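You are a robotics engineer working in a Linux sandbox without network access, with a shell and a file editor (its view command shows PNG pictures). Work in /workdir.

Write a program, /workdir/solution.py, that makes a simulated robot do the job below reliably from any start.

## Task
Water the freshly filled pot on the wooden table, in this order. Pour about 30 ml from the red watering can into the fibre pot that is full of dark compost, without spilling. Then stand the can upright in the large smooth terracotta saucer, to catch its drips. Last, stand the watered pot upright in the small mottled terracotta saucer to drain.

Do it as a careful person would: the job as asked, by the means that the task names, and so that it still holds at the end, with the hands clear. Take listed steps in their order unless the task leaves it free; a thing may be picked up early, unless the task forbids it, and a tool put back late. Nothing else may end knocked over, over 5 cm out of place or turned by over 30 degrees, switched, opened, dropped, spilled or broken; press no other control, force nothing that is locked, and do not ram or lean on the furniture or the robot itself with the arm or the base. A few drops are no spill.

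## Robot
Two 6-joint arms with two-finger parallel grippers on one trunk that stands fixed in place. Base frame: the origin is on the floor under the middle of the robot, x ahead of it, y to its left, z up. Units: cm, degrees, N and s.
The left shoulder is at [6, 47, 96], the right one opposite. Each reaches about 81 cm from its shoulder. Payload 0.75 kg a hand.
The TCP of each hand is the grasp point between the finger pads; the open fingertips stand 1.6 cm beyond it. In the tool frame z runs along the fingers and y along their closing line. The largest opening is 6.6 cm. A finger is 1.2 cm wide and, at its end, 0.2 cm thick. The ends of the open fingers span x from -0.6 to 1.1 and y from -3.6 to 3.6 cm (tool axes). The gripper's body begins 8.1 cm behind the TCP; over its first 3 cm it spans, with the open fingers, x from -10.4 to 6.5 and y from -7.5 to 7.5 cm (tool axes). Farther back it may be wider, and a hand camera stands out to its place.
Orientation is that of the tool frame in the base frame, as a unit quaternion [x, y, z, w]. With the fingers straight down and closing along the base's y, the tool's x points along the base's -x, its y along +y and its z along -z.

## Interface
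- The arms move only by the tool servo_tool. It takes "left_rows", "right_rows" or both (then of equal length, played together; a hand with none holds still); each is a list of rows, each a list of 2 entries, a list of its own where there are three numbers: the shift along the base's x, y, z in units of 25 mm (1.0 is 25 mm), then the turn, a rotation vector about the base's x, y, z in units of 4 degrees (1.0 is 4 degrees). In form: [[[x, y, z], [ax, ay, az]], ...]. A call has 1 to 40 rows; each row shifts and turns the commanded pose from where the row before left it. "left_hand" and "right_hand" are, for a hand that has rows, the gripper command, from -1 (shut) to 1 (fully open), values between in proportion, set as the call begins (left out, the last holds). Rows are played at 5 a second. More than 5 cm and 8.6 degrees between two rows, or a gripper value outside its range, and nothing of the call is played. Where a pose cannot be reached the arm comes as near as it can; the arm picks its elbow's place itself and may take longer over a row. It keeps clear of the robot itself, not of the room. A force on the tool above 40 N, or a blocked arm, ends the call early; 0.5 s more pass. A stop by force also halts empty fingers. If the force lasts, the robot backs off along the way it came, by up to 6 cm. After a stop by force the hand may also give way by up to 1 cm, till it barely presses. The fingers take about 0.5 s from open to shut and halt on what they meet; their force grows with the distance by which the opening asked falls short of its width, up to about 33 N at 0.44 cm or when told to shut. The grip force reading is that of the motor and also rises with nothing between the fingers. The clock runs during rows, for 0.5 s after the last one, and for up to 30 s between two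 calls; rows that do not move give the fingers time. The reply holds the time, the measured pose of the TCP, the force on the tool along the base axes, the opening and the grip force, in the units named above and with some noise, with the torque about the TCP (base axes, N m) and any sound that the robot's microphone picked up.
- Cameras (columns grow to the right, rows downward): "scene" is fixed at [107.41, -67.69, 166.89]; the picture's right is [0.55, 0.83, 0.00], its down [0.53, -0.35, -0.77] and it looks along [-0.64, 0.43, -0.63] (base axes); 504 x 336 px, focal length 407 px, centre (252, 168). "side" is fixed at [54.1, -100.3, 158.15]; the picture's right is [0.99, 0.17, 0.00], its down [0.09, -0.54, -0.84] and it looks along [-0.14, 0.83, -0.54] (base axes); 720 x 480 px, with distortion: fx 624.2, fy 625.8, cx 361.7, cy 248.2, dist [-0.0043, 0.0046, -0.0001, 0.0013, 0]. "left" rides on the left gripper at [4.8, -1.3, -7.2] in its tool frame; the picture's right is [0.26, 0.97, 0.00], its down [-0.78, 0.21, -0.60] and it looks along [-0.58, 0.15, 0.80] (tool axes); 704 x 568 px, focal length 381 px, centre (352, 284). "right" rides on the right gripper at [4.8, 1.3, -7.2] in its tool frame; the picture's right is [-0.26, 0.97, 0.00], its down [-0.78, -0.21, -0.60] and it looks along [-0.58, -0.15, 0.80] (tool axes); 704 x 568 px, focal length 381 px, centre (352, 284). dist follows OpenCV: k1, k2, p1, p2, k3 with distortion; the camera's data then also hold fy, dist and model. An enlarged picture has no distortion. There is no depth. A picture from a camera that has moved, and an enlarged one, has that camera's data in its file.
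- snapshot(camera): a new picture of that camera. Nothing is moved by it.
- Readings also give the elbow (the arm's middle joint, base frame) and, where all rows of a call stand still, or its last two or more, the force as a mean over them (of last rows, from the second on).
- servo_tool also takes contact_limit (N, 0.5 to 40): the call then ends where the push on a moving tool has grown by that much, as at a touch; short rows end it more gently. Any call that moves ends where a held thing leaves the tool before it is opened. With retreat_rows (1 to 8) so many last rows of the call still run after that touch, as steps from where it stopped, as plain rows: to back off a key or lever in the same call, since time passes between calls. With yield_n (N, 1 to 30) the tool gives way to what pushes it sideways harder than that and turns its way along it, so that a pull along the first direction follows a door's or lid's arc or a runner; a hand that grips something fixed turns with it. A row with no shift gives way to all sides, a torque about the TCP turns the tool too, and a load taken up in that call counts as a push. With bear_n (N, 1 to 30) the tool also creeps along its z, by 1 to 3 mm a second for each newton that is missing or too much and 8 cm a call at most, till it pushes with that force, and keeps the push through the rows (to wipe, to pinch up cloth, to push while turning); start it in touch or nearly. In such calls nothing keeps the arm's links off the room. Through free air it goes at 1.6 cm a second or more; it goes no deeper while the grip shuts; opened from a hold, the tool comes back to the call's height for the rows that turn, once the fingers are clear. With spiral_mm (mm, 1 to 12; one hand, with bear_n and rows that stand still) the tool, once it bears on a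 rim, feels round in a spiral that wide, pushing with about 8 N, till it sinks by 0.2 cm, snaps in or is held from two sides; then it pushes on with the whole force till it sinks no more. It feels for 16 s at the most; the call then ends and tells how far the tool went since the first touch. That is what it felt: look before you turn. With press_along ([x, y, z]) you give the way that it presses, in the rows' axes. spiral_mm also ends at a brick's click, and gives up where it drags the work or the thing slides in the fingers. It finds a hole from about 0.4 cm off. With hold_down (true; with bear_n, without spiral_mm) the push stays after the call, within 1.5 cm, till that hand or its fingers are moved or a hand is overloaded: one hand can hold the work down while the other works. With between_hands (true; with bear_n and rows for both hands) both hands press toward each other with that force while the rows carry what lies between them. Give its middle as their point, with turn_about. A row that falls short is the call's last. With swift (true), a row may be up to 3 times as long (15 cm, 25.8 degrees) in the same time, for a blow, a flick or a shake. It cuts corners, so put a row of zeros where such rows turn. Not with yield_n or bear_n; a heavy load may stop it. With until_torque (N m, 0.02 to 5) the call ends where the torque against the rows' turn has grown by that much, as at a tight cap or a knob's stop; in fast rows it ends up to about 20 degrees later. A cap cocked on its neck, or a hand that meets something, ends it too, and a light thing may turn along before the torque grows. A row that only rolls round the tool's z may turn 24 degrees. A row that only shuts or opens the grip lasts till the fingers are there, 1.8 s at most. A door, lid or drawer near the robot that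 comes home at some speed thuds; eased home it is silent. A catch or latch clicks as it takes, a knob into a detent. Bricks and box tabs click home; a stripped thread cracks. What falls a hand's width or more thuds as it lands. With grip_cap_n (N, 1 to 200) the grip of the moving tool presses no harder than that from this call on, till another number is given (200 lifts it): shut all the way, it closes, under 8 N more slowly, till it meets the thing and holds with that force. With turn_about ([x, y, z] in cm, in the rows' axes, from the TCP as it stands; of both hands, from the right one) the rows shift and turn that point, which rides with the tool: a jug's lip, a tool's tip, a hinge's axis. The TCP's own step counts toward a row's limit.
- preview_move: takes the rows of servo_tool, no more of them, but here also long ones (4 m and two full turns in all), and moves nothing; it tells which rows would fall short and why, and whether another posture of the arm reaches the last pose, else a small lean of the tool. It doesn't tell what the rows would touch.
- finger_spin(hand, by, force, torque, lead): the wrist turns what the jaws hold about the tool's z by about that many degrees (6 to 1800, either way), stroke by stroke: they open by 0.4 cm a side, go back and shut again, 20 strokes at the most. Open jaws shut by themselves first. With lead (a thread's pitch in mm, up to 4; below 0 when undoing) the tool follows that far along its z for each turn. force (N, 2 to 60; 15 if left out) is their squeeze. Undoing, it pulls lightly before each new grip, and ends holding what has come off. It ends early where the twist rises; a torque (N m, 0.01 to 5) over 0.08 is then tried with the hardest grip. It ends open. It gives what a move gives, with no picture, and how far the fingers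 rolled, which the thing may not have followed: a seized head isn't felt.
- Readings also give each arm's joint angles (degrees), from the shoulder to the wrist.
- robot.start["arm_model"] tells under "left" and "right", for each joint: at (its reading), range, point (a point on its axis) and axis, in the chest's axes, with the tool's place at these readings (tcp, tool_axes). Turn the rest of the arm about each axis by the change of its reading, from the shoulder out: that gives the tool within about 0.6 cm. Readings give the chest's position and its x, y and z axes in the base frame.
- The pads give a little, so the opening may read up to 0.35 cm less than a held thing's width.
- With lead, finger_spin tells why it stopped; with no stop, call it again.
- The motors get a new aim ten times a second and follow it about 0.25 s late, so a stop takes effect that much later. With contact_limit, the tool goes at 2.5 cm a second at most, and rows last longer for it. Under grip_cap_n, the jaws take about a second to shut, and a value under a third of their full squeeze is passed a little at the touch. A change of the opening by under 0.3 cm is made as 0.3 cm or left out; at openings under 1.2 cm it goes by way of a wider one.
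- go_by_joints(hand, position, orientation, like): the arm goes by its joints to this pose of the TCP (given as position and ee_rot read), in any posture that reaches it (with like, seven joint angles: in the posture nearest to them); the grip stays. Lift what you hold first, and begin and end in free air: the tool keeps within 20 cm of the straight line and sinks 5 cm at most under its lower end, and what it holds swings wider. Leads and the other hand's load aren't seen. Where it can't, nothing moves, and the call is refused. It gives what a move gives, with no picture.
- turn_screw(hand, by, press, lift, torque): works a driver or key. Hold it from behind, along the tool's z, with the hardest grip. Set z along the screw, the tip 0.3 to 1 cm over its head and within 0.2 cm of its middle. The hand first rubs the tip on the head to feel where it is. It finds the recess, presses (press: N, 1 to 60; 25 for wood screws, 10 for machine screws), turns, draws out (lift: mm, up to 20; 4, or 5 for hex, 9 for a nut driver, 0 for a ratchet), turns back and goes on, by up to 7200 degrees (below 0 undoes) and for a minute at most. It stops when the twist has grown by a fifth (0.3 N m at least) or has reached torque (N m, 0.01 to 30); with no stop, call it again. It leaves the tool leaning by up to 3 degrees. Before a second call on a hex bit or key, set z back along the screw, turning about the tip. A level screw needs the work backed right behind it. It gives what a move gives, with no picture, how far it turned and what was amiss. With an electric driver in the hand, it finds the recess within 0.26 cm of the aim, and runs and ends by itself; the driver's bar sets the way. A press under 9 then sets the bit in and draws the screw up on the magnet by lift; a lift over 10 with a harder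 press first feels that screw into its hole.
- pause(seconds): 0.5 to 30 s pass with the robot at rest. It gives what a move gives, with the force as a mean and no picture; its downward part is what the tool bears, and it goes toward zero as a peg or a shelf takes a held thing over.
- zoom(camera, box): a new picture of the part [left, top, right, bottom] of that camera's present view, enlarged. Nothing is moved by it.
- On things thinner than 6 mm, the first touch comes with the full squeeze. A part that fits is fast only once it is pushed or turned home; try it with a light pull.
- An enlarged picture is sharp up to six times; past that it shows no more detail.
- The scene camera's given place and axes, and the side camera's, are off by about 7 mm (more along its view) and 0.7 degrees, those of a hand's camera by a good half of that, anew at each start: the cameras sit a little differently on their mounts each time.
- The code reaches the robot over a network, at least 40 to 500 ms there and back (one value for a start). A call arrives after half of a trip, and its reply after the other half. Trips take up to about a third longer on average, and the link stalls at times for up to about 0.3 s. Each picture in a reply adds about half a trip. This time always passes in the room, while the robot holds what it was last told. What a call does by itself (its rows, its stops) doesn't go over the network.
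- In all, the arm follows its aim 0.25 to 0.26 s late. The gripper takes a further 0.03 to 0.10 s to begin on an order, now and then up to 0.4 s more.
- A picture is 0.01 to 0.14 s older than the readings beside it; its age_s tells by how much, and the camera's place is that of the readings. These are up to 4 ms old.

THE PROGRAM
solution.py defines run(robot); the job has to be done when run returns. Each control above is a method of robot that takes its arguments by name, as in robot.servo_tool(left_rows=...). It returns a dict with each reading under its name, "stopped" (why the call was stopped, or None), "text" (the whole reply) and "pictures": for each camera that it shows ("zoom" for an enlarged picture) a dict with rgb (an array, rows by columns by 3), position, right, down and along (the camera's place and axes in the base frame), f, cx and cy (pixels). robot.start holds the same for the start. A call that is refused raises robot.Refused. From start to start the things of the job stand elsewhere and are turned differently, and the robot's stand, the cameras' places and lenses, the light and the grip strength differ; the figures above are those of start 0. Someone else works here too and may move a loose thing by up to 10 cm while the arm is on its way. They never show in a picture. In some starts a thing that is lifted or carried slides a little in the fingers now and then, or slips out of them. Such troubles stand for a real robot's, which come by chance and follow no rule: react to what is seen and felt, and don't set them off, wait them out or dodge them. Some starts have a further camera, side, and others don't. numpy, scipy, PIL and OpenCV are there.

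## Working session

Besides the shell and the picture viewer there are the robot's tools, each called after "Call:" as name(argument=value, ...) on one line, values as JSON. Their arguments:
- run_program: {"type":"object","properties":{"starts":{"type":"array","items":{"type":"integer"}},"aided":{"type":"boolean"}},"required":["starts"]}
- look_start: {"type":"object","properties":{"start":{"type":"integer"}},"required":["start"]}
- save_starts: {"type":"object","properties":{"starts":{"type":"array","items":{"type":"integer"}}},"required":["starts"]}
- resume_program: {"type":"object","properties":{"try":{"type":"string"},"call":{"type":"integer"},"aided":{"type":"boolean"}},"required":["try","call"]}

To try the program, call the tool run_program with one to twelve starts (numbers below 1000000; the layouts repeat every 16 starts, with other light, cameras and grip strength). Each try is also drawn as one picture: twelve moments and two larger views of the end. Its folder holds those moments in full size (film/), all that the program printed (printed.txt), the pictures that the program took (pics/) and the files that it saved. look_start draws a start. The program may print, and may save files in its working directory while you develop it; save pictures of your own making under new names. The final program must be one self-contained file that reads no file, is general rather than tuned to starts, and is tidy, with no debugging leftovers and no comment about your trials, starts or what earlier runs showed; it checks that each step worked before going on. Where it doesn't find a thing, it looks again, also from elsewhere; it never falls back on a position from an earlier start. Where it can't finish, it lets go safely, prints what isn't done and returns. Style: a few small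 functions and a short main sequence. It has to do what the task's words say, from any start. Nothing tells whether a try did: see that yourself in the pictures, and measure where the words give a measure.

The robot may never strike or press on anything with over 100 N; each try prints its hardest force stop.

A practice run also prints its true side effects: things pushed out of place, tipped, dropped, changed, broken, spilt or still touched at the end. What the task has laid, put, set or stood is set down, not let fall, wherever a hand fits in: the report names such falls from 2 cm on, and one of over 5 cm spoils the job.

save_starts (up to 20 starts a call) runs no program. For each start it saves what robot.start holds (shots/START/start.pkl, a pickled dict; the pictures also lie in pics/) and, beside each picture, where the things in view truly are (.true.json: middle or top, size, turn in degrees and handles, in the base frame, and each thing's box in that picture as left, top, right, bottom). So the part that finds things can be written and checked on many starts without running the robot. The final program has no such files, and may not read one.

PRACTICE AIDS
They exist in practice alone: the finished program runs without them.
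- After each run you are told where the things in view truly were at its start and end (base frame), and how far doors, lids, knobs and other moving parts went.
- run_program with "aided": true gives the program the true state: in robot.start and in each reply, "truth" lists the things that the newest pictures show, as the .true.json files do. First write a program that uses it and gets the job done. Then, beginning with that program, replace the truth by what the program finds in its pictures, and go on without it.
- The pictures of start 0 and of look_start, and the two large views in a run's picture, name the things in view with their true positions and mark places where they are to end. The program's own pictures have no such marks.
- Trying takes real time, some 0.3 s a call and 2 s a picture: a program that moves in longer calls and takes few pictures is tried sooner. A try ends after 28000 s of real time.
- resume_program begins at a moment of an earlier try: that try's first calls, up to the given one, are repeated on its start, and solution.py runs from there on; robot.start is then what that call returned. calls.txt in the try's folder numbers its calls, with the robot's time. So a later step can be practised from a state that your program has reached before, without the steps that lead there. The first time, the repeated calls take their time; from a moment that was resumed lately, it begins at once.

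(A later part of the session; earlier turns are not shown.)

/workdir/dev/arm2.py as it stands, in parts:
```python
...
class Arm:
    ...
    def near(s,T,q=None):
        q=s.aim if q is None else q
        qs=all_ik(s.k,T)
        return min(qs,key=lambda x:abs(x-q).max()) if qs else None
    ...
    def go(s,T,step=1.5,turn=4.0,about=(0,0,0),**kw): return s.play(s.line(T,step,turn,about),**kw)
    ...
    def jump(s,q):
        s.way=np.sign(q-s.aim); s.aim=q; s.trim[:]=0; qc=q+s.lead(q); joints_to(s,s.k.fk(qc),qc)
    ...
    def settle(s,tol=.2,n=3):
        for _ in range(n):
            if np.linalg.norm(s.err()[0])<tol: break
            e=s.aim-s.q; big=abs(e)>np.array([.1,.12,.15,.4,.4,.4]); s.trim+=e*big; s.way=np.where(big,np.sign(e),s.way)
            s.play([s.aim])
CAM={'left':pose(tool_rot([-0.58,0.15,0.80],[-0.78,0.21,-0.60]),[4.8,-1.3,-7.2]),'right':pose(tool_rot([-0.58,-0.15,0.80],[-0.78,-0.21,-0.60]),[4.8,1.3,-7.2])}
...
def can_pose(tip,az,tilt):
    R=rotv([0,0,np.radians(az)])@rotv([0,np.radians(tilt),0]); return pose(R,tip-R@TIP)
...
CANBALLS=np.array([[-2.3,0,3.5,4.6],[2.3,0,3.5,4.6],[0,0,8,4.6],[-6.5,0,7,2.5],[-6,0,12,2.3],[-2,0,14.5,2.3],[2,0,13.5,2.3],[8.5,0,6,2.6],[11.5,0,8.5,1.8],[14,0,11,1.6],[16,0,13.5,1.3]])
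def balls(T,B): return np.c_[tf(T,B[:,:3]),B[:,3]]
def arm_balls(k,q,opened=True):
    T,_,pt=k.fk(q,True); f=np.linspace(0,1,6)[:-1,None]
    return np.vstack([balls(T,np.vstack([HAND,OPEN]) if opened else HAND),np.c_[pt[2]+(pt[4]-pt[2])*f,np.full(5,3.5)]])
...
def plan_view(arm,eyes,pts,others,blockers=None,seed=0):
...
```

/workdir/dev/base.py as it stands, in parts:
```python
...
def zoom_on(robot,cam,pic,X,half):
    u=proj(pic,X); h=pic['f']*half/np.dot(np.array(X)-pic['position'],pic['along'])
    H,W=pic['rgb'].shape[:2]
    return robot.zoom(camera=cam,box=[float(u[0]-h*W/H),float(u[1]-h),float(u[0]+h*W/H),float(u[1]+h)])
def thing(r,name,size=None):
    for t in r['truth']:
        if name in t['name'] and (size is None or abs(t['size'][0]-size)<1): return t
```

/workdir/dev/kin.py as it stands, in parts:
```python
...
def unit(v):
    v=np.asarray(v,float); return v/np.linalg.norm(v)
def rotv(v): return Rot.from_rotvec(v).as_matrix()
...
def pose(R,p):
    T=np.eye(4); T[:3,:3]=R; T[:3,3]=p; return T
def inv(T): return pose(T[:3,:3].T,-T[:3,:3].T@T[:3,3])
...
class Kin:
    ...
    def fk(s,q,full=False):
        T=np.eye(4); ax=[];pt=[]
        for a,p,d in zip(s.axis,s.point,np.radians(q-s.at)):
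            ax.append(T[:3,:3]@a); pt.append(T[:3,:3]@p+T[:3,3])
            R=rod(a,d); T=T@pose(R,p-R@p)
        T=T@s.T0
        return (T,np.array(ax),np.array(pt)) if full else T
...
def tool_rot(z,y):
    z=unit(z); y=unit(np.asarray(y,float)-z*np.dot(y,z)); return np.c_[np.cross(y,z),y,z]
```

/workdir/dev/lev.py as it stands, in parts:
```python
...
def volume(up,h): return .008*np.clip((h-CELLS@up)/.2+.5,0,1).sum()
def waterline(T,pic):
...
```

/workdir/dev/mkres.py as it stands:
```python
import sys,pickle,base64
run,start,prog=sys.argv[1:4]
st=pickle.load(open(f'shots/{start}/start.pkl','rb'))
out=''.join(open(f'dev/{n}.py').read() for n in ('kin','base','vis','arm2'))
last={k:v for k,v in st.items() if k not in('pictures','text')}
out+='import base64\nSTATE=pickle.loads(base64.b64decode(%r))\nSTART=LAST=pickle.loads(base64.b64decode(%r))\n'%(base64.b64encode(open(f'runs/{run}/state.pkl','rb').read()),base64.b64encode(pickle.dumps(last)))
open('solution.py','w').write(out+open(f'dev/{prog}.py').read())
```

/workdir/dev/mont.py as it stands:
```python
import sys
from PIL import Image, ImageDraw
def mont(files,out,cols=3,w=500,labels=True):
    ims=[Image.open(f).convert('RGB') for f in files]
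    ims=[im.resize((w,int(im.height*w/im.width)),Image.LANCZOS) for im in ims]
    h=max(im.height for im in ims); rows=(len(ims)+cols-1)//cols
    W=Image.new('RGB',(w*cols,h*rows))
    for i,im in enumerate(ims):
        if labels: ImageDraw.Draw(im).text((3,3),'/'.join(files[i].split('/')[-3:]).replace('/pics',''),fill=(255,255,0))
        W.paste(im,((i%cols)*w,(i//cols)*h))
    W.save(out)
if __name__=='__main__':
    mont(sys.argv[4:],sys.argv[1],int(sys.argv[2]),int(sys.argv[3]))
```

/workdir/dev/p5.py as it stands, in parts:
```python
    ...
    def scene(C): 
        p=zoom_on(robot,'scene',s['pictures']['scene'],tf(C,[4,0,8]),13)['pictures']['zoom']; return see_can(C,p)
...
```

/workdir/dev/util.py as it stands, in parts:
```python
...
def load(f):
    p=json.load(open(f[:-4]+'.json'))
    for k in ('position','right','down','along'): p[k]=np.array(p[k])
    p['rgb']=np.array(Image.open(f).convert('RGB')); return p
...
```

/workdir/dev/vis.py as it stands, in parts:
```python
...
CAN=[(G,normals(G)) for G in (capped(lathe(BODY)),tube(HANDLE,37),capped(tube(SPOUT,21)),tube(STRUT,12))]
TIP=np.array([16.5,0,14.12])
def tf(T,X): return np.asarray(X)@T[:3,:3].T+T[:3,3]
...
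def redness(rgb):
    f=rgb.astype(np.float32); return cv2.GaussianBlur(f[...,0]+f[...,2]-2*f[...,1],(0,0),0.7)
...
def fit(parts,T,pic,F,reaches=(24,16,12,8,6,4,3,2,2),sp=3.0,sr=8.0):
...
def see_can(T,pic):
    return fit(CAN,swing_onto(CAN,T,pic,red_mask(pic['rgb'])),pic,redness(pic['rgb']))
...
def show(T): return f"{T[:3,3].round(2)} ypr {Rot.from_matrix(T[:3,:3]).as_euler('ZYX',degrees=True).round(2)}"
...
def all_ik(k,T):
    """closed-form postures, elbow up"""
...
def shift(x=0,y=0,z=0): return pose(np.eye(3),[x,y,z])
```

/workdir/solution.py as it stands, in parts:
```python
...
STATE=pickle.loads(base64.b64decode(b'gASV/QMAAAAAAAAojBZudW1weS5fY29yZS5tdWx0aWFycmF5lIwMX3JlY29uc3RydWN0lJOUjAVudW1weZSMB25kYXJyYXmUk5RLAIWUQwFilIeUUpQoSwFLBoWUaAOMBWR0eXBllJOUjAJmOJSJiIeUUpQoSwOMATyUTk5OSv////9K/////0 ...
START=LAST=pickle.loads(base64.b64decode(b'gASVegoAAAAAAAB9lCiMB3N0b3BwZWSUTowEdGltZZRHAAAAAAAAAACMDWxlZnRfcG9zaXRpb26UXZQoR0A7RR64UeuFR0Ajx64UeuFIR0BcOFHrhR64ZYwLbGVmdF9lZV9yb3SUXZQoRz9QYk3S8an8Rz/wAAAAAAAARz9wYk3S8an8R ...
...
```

View /workdir/my/a.png

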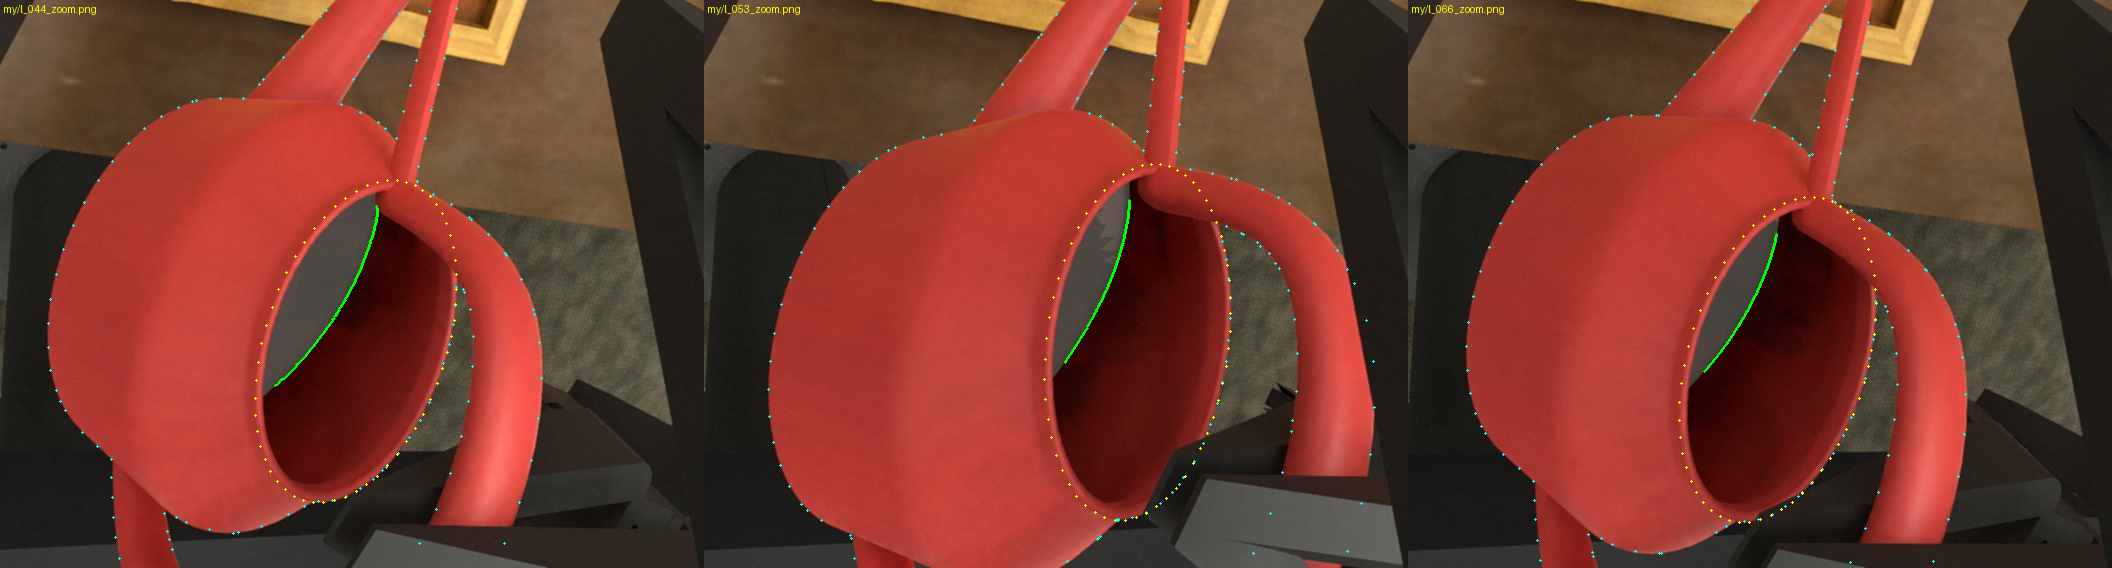

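```bash
cd /workdir; sed -i "s/('kin','base','vis','arm2')/('kin','base','vis','arm2','lev')/" dev/mkres.py
cat > dev/p9.py <<'EOF'
np.set_printoptions(suppress=True,linewidth=200,precision=2)
def level_eyes(C,n=500,seed=0):
    rng=np.random.default_rng(seed)
    for _ in range(n):
        lat,fwd,d=rng.choice([-1,1])*rng.uniform(18,36),rng.uniform(-20,15),rng.uniform(18,34)
        v=unit([np.tan(np.radians(fwd)),np.tan(np.radians(lat)),1])
        yield tf(C,v*d+[0,0,11.1]),((abs(lat)-25)/5)**2+((fwd+0)/15)**2+(d-18)/16
def run(robot):
    s=robot.start; s['arm_model']=START['arm_model']
    for k_,v in LAST.items(): s.setdefault(k_,v)
    a=Arm(robot,'right'); k=a.k; b=Arm(robot,'left')
    a.aim,a.way,a.trim,a.load,a.cmd,H,off,b.aim,b.cmd=STATE
    pot=np.array([58.7,5.4,92.4]); az=-15; tip=pot+[4,-7,3.5]
    C=can_pose(tip,az,33); qa=a.near(C@H); print(qa)
    t=np.linspace(0,2*np.pi,8,endpoint=False)
    pts=np.vstack([tf(C,np.c_[3.7*np.cos(t),2.6*np.sin(t),11.1+0*t]),tf(C,[TIP,[9,0,5.6],[0,4,1],[0,-4,1]]),tip+np.c_[3*np.cos(t),3*np.sin(t),-3.5+0*t][::2]])
    R=arm_balls(k,qa,False)
    v=plan_view(b,level_eyes(C),pts,np.vstack([R,balls(C,CANBALLS)]),R); print(v[:3],v[4],tf(inv(C),v[2]))
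    b.go(shift(0,6,8)@b.k.fk(b.aim))
    a.go(can_pose(tip+[0,0,1],az,28)@H,step=.7,turn=2); a.settle()
    b.jump(v[1]); a.r=b.r
    p=robot.snapshot(camera='left')['pictures']['left']
    E,sc,n=see_can(a.T@inv(H),p); print(show(E),sc,n); H2=inv(E)@a.T
    def shots(tag):
        z=robot.snapshot(camera='left')['pictures']['left']
        T,sc,n=fit(CAN,a.T@inv(H2),z,redness(z['rgb']))
        for i in range(2):
            X,u=waterline(T,z); up=T[2,:3]; h=X@up
            w=np.linalg.lstsq(np.c_[X[:,:2],np.ones(len(X))],h,rcond=None)[0]
            print(tag,a.r['time'],show(T),round(sc,2),len(X),'h %.3f sd %.3f'%(np.median(h),h.std()),'V %.1f'%volume(up,np.median(h)),w[:2].round(3))
            if i==0:
                z=zoom_on(robot,'left',p,tf(E,[1,0,10]),9)['pictures']['zoom']; T,sc,n=fit(CAN,T,z,redness(z['rgb']),(6,4,3,2,2))
    shots(28)
    for tilt,dz in ((18,4),(28,1),(32,0),(37,0)):
        a.go(can_pose(tip+[0,0,dz],az,tilt)@H,step=.7,turn=2); shots(tilt)
    a.r=robot.pause(seconds=1); shots('hold')
    a.go(can_pose(tip+[0,0,1],az,28)@H,step=.7,turn=3); shots(28)
    a.r=robot.pause(seconds=2); shots('hold')
EOF
python3 dev/mkres.py 011_start3 3 p9
```

```text
(no output)
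```

Call:
resume_program(try="011_start3", call=29, aided=true)

```text
start 3: the program ran to its end; ended at 63 s after 28 calls; force stops 0; side effects: spilled 15 ml or g; can is still touched; something was spilt; picture: runs/015_start3/film.png
truly, at the start (base frame, cm): small watering can middle [62.0, -25.3, 93.3], turned 90.0 degrees; filled fibre pot middle [58.7, 5.4, 89.5], turned 136.0 degrees; plant saucer middle [46.9, -25.2, 86.4], turned 77.0 degrees; plant saucer middle [61.5, 24.6, 86.0], turned 8.0 degrees; plant mister trigger middle [47.3, -89.5, 103.0], turned to -0.0 degrees (shut 0.0, open 20.0); wooden plant label middle [47.9, 19.6, 85.7], turned 165.0 degrees; wooden plant label middle [48.0, 19.6, 85.5], turned 165.0 degrees; wooden plant label middle [47.9, 19.6, 85.3], turned 165.0 degrees; wooden plant label middle [47.9, 19.6, 85.1], turned 166.0 degrees; plant mister middle [50.0, -88.0, 96.2], turned 30.0 degrees; wooden pot tamper middle [47.0, 35.0, 88.3], turned 90.0 degrees; bamboo tray middle [61.6, 5.4, 86.1], turned 92.0 degrees
truly, at the end (base frame, cm): small watering can middle [49.6, 1.8, 97.8], turned 165.0 degrees; filled fibre pot middle [58.7, 5.4, 89.5], turned 136.0 degrees; plant saucer middle [46.9, -25.2, 86.4], turned 77.0 degrees; plant saucer middle [61.5, 24.6, 86.0], turned 8.0 degrees; bamboo tray middle [61.6, 5.4, 86.1], turned 92.0 degrees; wooden plant label middle [47.9, 19.6, 85.7], turned 165.0 degrees; wooden plant label middle [48.0, 19.6, 85.5], turned 165.0 degrees; wooden plant label middle [47.9, 19.6, 85.1], turned 166.0 degrees; wooden pot tamper middle [47.0, 35.0, 88.3], turned 90.0 degrees; steel seed scoop middle [65.5, 33.5, 85.4], turned -5.0 degrees
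truly, parts that move: plant mister trigger turns from 0 (shut) to 20 (open) degrees: -0 at the start, -0 to -0 on the way, -0 at the end
[ 40.93  26.21  85.84 -55.22 -34.75 153.46]
(np.float64(3.793015934912629), array([  34.32,   36.78,   37.51, -161.63,  -65.45,   -2.04]), array([ 57.36,   9.56, 118.06])) 2.982456543696699 [-2.32  9.4  28.32]
[43.39  4.48 91.62] ypr [-15.12  24.71   3.76] 0.8342245989304813 187
28 48.1 [43.39  4.47 91.65] ypr [-15.14  24.71   3.71] 0.82 108 h 3.379 sd 0.163 V 250.8 [ 0.01 -0.34]
28 48.1 [43.43  4.46 91.65] ypr [-15.08  24.5    3.72] 0.74 193 h 3.381 sd 0.188 V 250.5 [ 0.   -0.37]
18 50.5 [43.93  4.35 90.96] ypr [-14.56  15.28   3.85] 0.84 98 h 3.551 sd 0.168 V 248.9 [-0.06 -0.4 ]
18 50.5 [43.96  4.35 90.95] ypr [-14.59  15.16   3.77] 0.82 177 h 3.548 sd 0.208 V 248.5 [-0.08 -0.41]
28 52.6 [43.3   4.54 91.36] ypr [-14.92  24.83   3.46] 0.84 111 h 3.379 sd 0.209 V 250.9 [ 0.   -0.42]
28 52.6 [43.35  4.53 91.36] ypr [-14.88  24.61   3.44] 0.73 196 h 3.377 sd 0.234 V 250.3 [-0.01 -0.45]
32 54.1 [43.02  4.55 91.86] ypr [-15.4   28.86   3.27] 0.83 111 h 3.284 sd 0.198 V 252.1 [ 0.04 -0.42]
32 54.1 [43.04  4.55 91.84] ypr [-15.32  28.71   3.32] 0.74 198 h 3.272 sd 0.222 V 250.8 [ 0.03 -0.46]
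37 55.9 [43.11  4.56 93.63] ypr [-15.82  33.35   3.25] 0.79 113 h 3.132 sd 0.140 V 251.3 [ 0.06 -0.34]
37 55.9 [43.14  4.56 93.63] ypr [-15.8   33.23   3.2 ] 0.69 200 h 3.110 sd 0.152 V 249.2 [ 0.06 -0.35]
hold 57.7 [43.16  4.59 93.69] ypr [-15.82  33.36   3.31] 0.8 111 h 3.022 sd 0.108 V 242.3 [ 0.06 -0.26]
hold 57.7 [43.19  4.57 93.68] ypr [-15.77  33.2    3.28] 0.69 196 h 2.999 sd 0.125 V 240.0 [ 0.06 -0.31]
28 59.6 [43.16  4.45 91.54] ypr [-15.23  25.1    3.45] 0.84 106 h 3.176 sd 0.145 V 235.7 [ 0.02 -0.3 ]
28 59.6 [43.19  4.44 91.52] ypr [-15.18  24.9    3.46] 0.73 190 h 3.198 sd 0.181 V 237.1 [ 0.   -0.36]
hold 62.5 [43.06  4.45 91.52] ypr [-15.14  25.12   3.5 ] 0.83 106 h 3.184 sd 0.153 V 236.4 [ 0.01 -0.33]
hold 62.5 [43.1   4.44 91.52] ypr [-15.11  24.93   3.46] 0.74 189 h 3.172 sd 0.174 V 235.1 [ 0.01 -0.35]
```

```bash
cd /workdir; ls runs/015_start3/pics | grep png | tr '\n' ' '; f=(runs/015_start3/pics/*png); python3 dev/mont.py my/a.png 3 600 ${f[1]} ${f[2]} ${f[4]} ${f[11]} ${f[12]} ${f[16]}
```

```text
043_left.png 044_left.png 046_zoom.png 048_left.png 049_zoom.png 051_left.png 052_zoom.png 055_left.png 056_zoom.png 058_left.png 059_zoom.png 061_left.png 062_zoom.png 065_left.png 066_zoom.png 068_left.png 069_zoom.png 
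```

View /workdir/my/a.png

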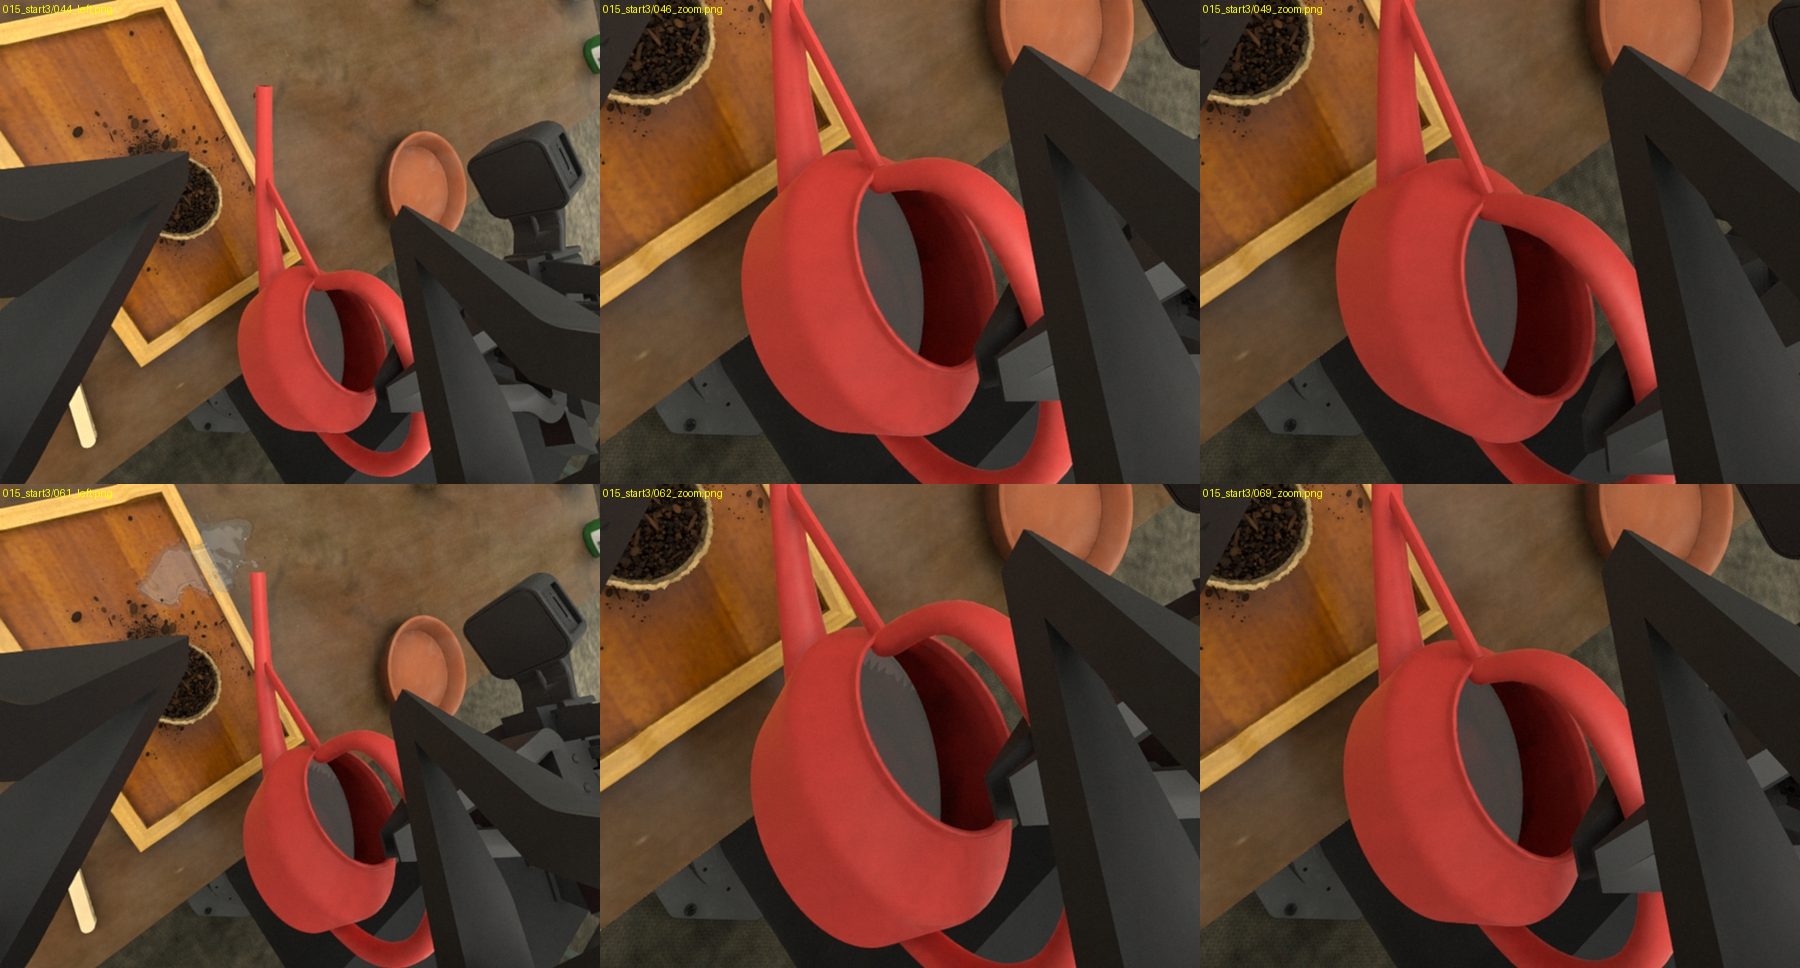

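```bash
cd /workdir; sed -i "s/for tilt,dz in ((18,4),(28,1),(32,0),(37,0)):/for tilt,dz in ((32,0),(39,0)):/; s/    a.r=robot.pause(seconds=1); shots('hold')/    for i in range(3): a.r=robot.pause(seconds=.5); shots('hold')/; s/for i in range(2):/for i in range(1):/; s/if i==0:/if 0:/" dev/p9.py; python3 dev/mkres.py 011_start3 3 p9
```

```text
(no output)
```

Call:
resume_program(try="011_start3", call=29, aided=false)

```text
start 3: the program ran to its end; ended at 60 s after 20 calls; force stops 0; side effects: spilled 47 ml or g; can is still touched; something was spilt; picture: runs/016_start3/film.png
truly, at the start (base frame, cm): small watering can middle [62.0, -25.3, 93.3], turned 90.0 degrees; filled fibre pot middle [58.7, 5.4, 89.5], turned 136.0 degrees; plant saucer middle [46.9, -25.2, 86.4], turned 77.0 degrees; plant saucer middle [61.5, 24.6, 86.0], turned 8.0 degrees; plant mister trigger middle [47.3, -89.5, 103.0], turned to -0.0 degrees (shut 0.0, open 20.0); wooden plant label middle [47.9, 19.6, 85.7], turned 165.0 degrees; wooden plant label middle [48.0, 19.6, 85.5], turned 165.0 degrees; wooden plant label middle [47.9, 19.6, 85.3], turned 165.0 degrees; wooden plant label middle [47.9, 19.6, 85.1], turned 166.0 degrees; plant mister middle [50.0, -88.0, 96.2], turned 30.0 degrees; wooden pot tamper middle [47.0, 35.0, 88.3], turned 90.0 degrees; bamboo tray middle [61.6, 5.4, 86.1], turned 92.0 degrees
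truly, at the end (base frame, cm): small watering can middle [49.3, 1.5, 98.0], turned 165.0 degrees; filled fibre pot middle [58.7, 5.4, 89.5], turned 136.0 degrees; plant saucer middle [46.9, -25.2, 86.4], turned 77.0 degrees; plant saucer middle [61.5, 24.6, 86.0], turned 8.0 degrees; bamboo tray middle [61.6, 5.4, 86.1], turned 92.0 degrees; wooden plant label middle [47.9, 19.6, 85.7], turned 165.0 degrees; wooden plant label middle [48.0, 19.6, 85.5], turned 165.0 degrees; wooden plant label middle [47.9, 19.6, 85.1], turned 166.0 degrees; wooden pot tamper middle [47.0, 35.0, 88.3], turned 90.0 degrees; steel seed scoop middle [65.5, 33.5, 85.4], turned -5.0 degrees
truly, parts that move: plant mister trigger turns from 0 (shut) to 20 (open) degrees: -0 at the start, -0 to -0 on the way, -0 at the end
[ 40.93  26.21  85.84 -55.22 -34.75 153.46]
(np.float64(3.793015934912629), array([  34.32,   36.78,   37.51, -161.63,  -65.45,   -2.04]), array([ 57.36,   9.56, 118.06])) 2.982456543696699 [-2.32  9.4  28.32]
[42.95  4.73 91.76] ypr [-15.1   25.6    4.08] 0.8156424581005587 179
28 48.2 [42.95  4.74 91.79] ypr [-15.1   25.62   4.08] 0.84 109 h 3.378 sd 0.174 V 252.6 [ 0.01 -0.37]
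32 49.8 [42.84  4.8  92.01] ypr [-15.11  29.43   3.94] 0.82 111 h 3.287 sd 0.194 V 253.9 [ 0.05 -0.45]
39 51.6 [42.73  4.35 94.51] ypr [-14.68  36.51   4.83] 0.75 96 h 2.649 sd 0.057 V 222.3 [ 0.05 -0.07]
hold 52.9 [42.75  4.37 94.56] ypr [-14.68  36.54   4.88] 0.76 100 h 2.829 sd 0.075 V 236.9 [ 0.07 -0.26]
hold 54.1 [42.78  4.38 94.58] ypr [-14.66  36.53   4.91] 0.75 97 h 2.666 sd 0.051 V 223.7 [ 0.06 -0.17]
hold 55.4 [42.8   4.38 94.6 ] ypr [-14.66  36.55   4.96] 0.75 93 h 2.541 sd 0.040 V 213.9 [ 0.05 -0.1 ]
28 57.4 [42.78  4.28 91.83] ypr [-14.2   26.12   4.61] 0.78 94 h 2.775 sd 0.052 V 206.5 [ 0.03 -0.07]
hold 60.1 [42.7   4.27 91.84] ypr [-14.16  26.16   4.64] 0.81 94 h 2.780 sd 0.053 V 207.0 [ 0.02 -0.07]
```

```bash
cd /workdir; python3 dev/mont.py my/a.png 4 504 $(for i in 0 1 2 3 4 5 6 7 8 9 10 11 12 13 14 15; do ls shots/$i/pics/*scene.png; done); ls shots/0 shots/0/pics; python3 - <<'EOF'
import json,glob
for i in range(20):
    p=json.load(open(glob.glob(f'shots/{i}/pics/*scene.json')[0])); s=json.load(open(glob.glob(f'shots/{i}/pics/*side.json')[0])); l=json.load(open(glob.glob(f'shots/{i}/pics/*left.json')[0]))
    print(i,p['position'],p['f'],'|',s['position'],'|',l['f'],l['cx'],l['cy'],l.get('dist'))
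EOF
```

```text
shots/0:
pics
start.pkl

shots/0/pics:
000_left.json
000_left.png
000_left.true.json
000_right.json
000_right.png
000_right.true.json
000_scene.json
000_scene.png
000_scene.true.json
000_side.json
000_side.png
000_side.true.json
0 [107.41, -67.69, 166.89] 407.1 | [54.1, -100.3, 158.15] | 381.3 352.0 284.0 None
1 [95.09, 15.84, 180.72] 415.8 | [-10.12, -74.09, 214.71] | 381.3 352.0 284.0 None
2 [97.95, -84.72, 154.32] 427.8 | [124.49, 4.18, 154.28] | 381.3 352.0 284.0 None
3 [36.49, -99.78, 158.28] 461.6 | [78.65, 45.1, 173.36] | 381.3 352.0 284.0 None
4 [5.81, -77.37, 175.2] 326.9 | [101.36, -52.98, 175.72] | 381.3 352.0 284.0 None
5 [79.28, 48.76, 163.84] 334.4 | [109.21, -55.3, 163.91] | 381.3 352.0 284.0 None
6 [94.05, -51.11, 184.9] 387.3 | [0.19, -53.63, 185.76] | 381.3 352.0 284.0 None
7 [83.57, -55.92, 186.91] 461.6 | [85.68, -122.8, 172.37] | 381.3 352.0 284.0 None
8 [88.37, -83.25, 154.63] 446.0 | [121.73, -26.7, 154.6] | 381.3 352.0 284.0 None
9 [112.84, -54.53, 160.64] 410.4 | [77.51, 51.0, 155.45] | 381.3 352.0 284.0 None
10 [97.17, -43.25, 183.04] 385.0 | [38.99, -101.77, 153.45] | 381.3 352.0 284.0 None
11 [113.37, -52.56, 155.59] 385.0 | [86.89, 87.64, 175.75] | 381.3 352.0 284.0 None
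12 [101.18, -2.77, 179.87] 439.9 | [109.93, -60.73, 157.62] | 381.3 352.0 284.0 None
13 [113.11, -34.42, 172.69] 398.1 | [85.64, 38.4, 172.64] | 381.3 352.0 284.0 None
14 [67.95, -86.97, 172.5] 450.0 | [107.42, -24.04, 179.46] | 381.3 352.0 284.0 None
15 [107.34, -1.79, 178.29] 451.2 | [84.44, 51.0, 161.33] | 381.3 352.0 284.0 None
16 [97.78, 43.74, 215.71] 443.0 | [103.18, -32.96, 187.19] | 381.3 352.0 284.0 None
17 [82.88, 40.77, 174.33] 352.6 | [84.93, -98.32, 198.63] | 381.3 352.0 284.0 None
18 [103.73, 37.57, 154.82] 403.3 | [103.29, -45.25, 178.2] | 381.3 352.0 284.0 None
19 [86.55, -79.68, 169.16] 461.6 | [86.44, 44.82, 169.09] | 381.3 352.0 284.0 None
```

View /workdir/my/a.png

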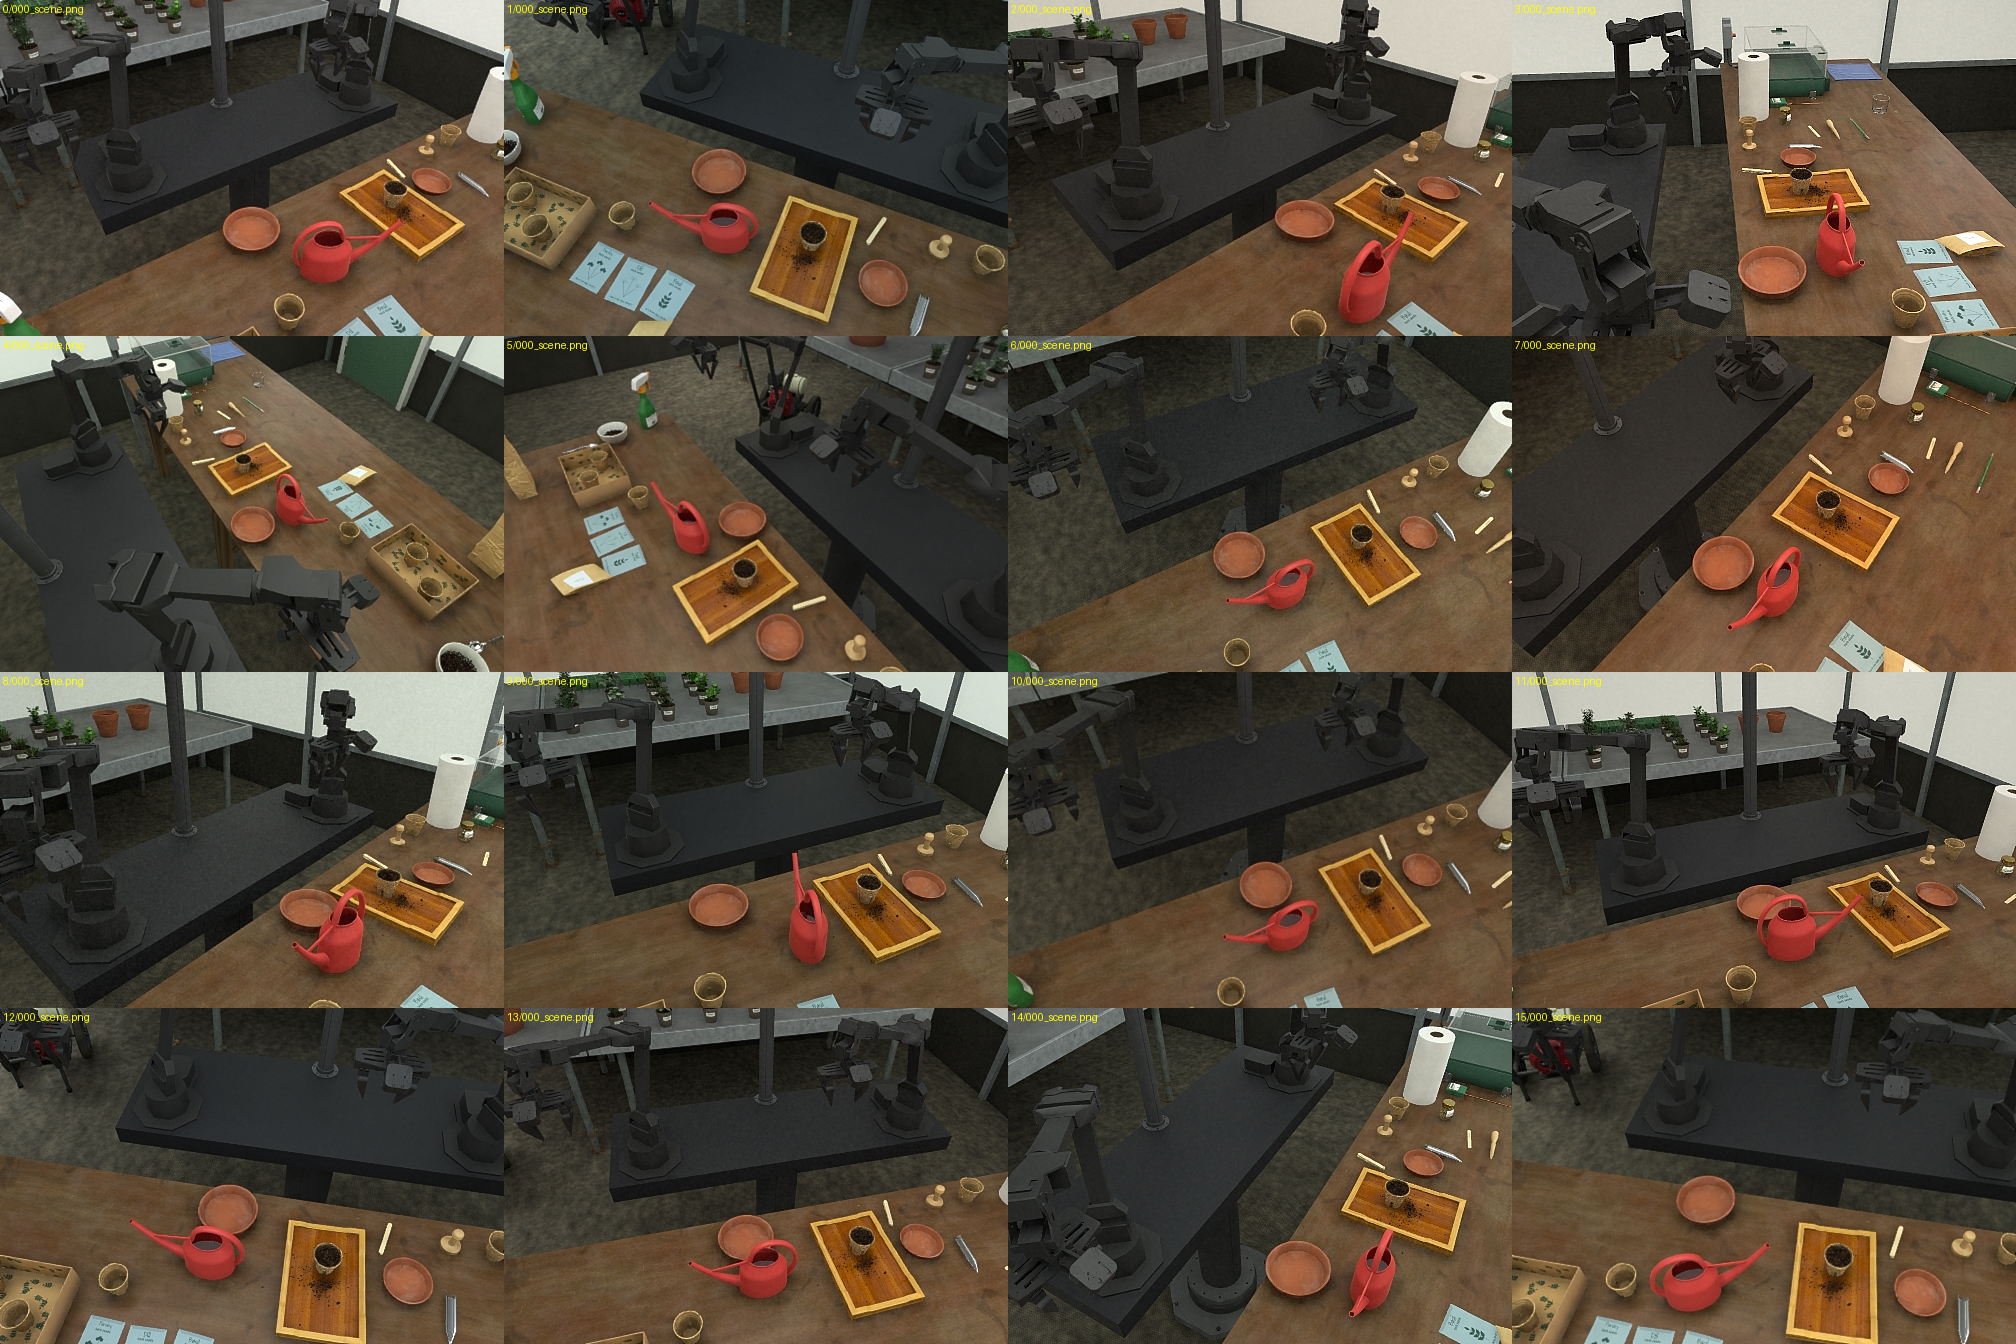

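```bash
cd /workdir; cat > dev/p10.py <<'EOF'
np.set_printoptions(suppress=True,linewidth=200,precision=2)
def look_from(arm,eye,target):
    best=None
    for roll in range(0,360,15):
        T=pose(tool_rot(target-eye,[0,0,1])@rotv([0,0,np.radians(roll)])@rotv([-.25,0,0]),eye)@inv(CAM[arm.hand])
        for q in all_ik(arm.k,T):
            c=abs(q-arm.aim).sum()
            if q[2]>25 and (best is None or c<best[0]): best=(c,q)
    arm.jump(best[1]); arm.robot.snapshot(camera=arm.hand)
def run(robot):
    s=robot.start; a=Arm(robot,'right'); b=Arm(robot,'left')
    print(a.k.range,b.k.range)
    pickle.dump(s['truth'],open('truth.pkl','wb'))
    pot=np.array(thing(s,'filled')['centre']); big=np.array(thing(s,'saucer',15)['centre']); small=np.array(thing(s,'saucer',11.2)['centre'])
    for X,h in ((big,12),(small,10),(pot,7)): zoom_on(robot,'scene',s['pictures']['scene'],X,h)
    home=b.aim.copy()
    look_from(b,np.array([40,2,120.]),big)
    az=np.radians(-25); d=np.array([np.cos(az),np.sin(az),0]); p=np.radians(42)
    R=tool_rot(d*np.cos(p)-[0,0,np.sin(p)],np.cross([0,0,1],d))
    q=min(all_ik(b.k,pose(R,pot-12*d+[0,0,16])),key=lambda q:abs(q[3])); print(q); b.jump(q)
    for back,up in ((12,8),(8,4)):
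        b.go(pose(R,pot-back*d+[0,0,up])); robot.snapshot(camera='left'); print(b.aim)
    b.go(pose(R,small-12*d+[0,0,16])); robot.snapshot(camera='left')
    look_from(a,np.array([45,-2,118.]),small)
EOF
cat dev/kin.py dev/base.py dev/vis.py dev/arm2.py dev/p10.py > solution.py
```

```text
(no output)
```

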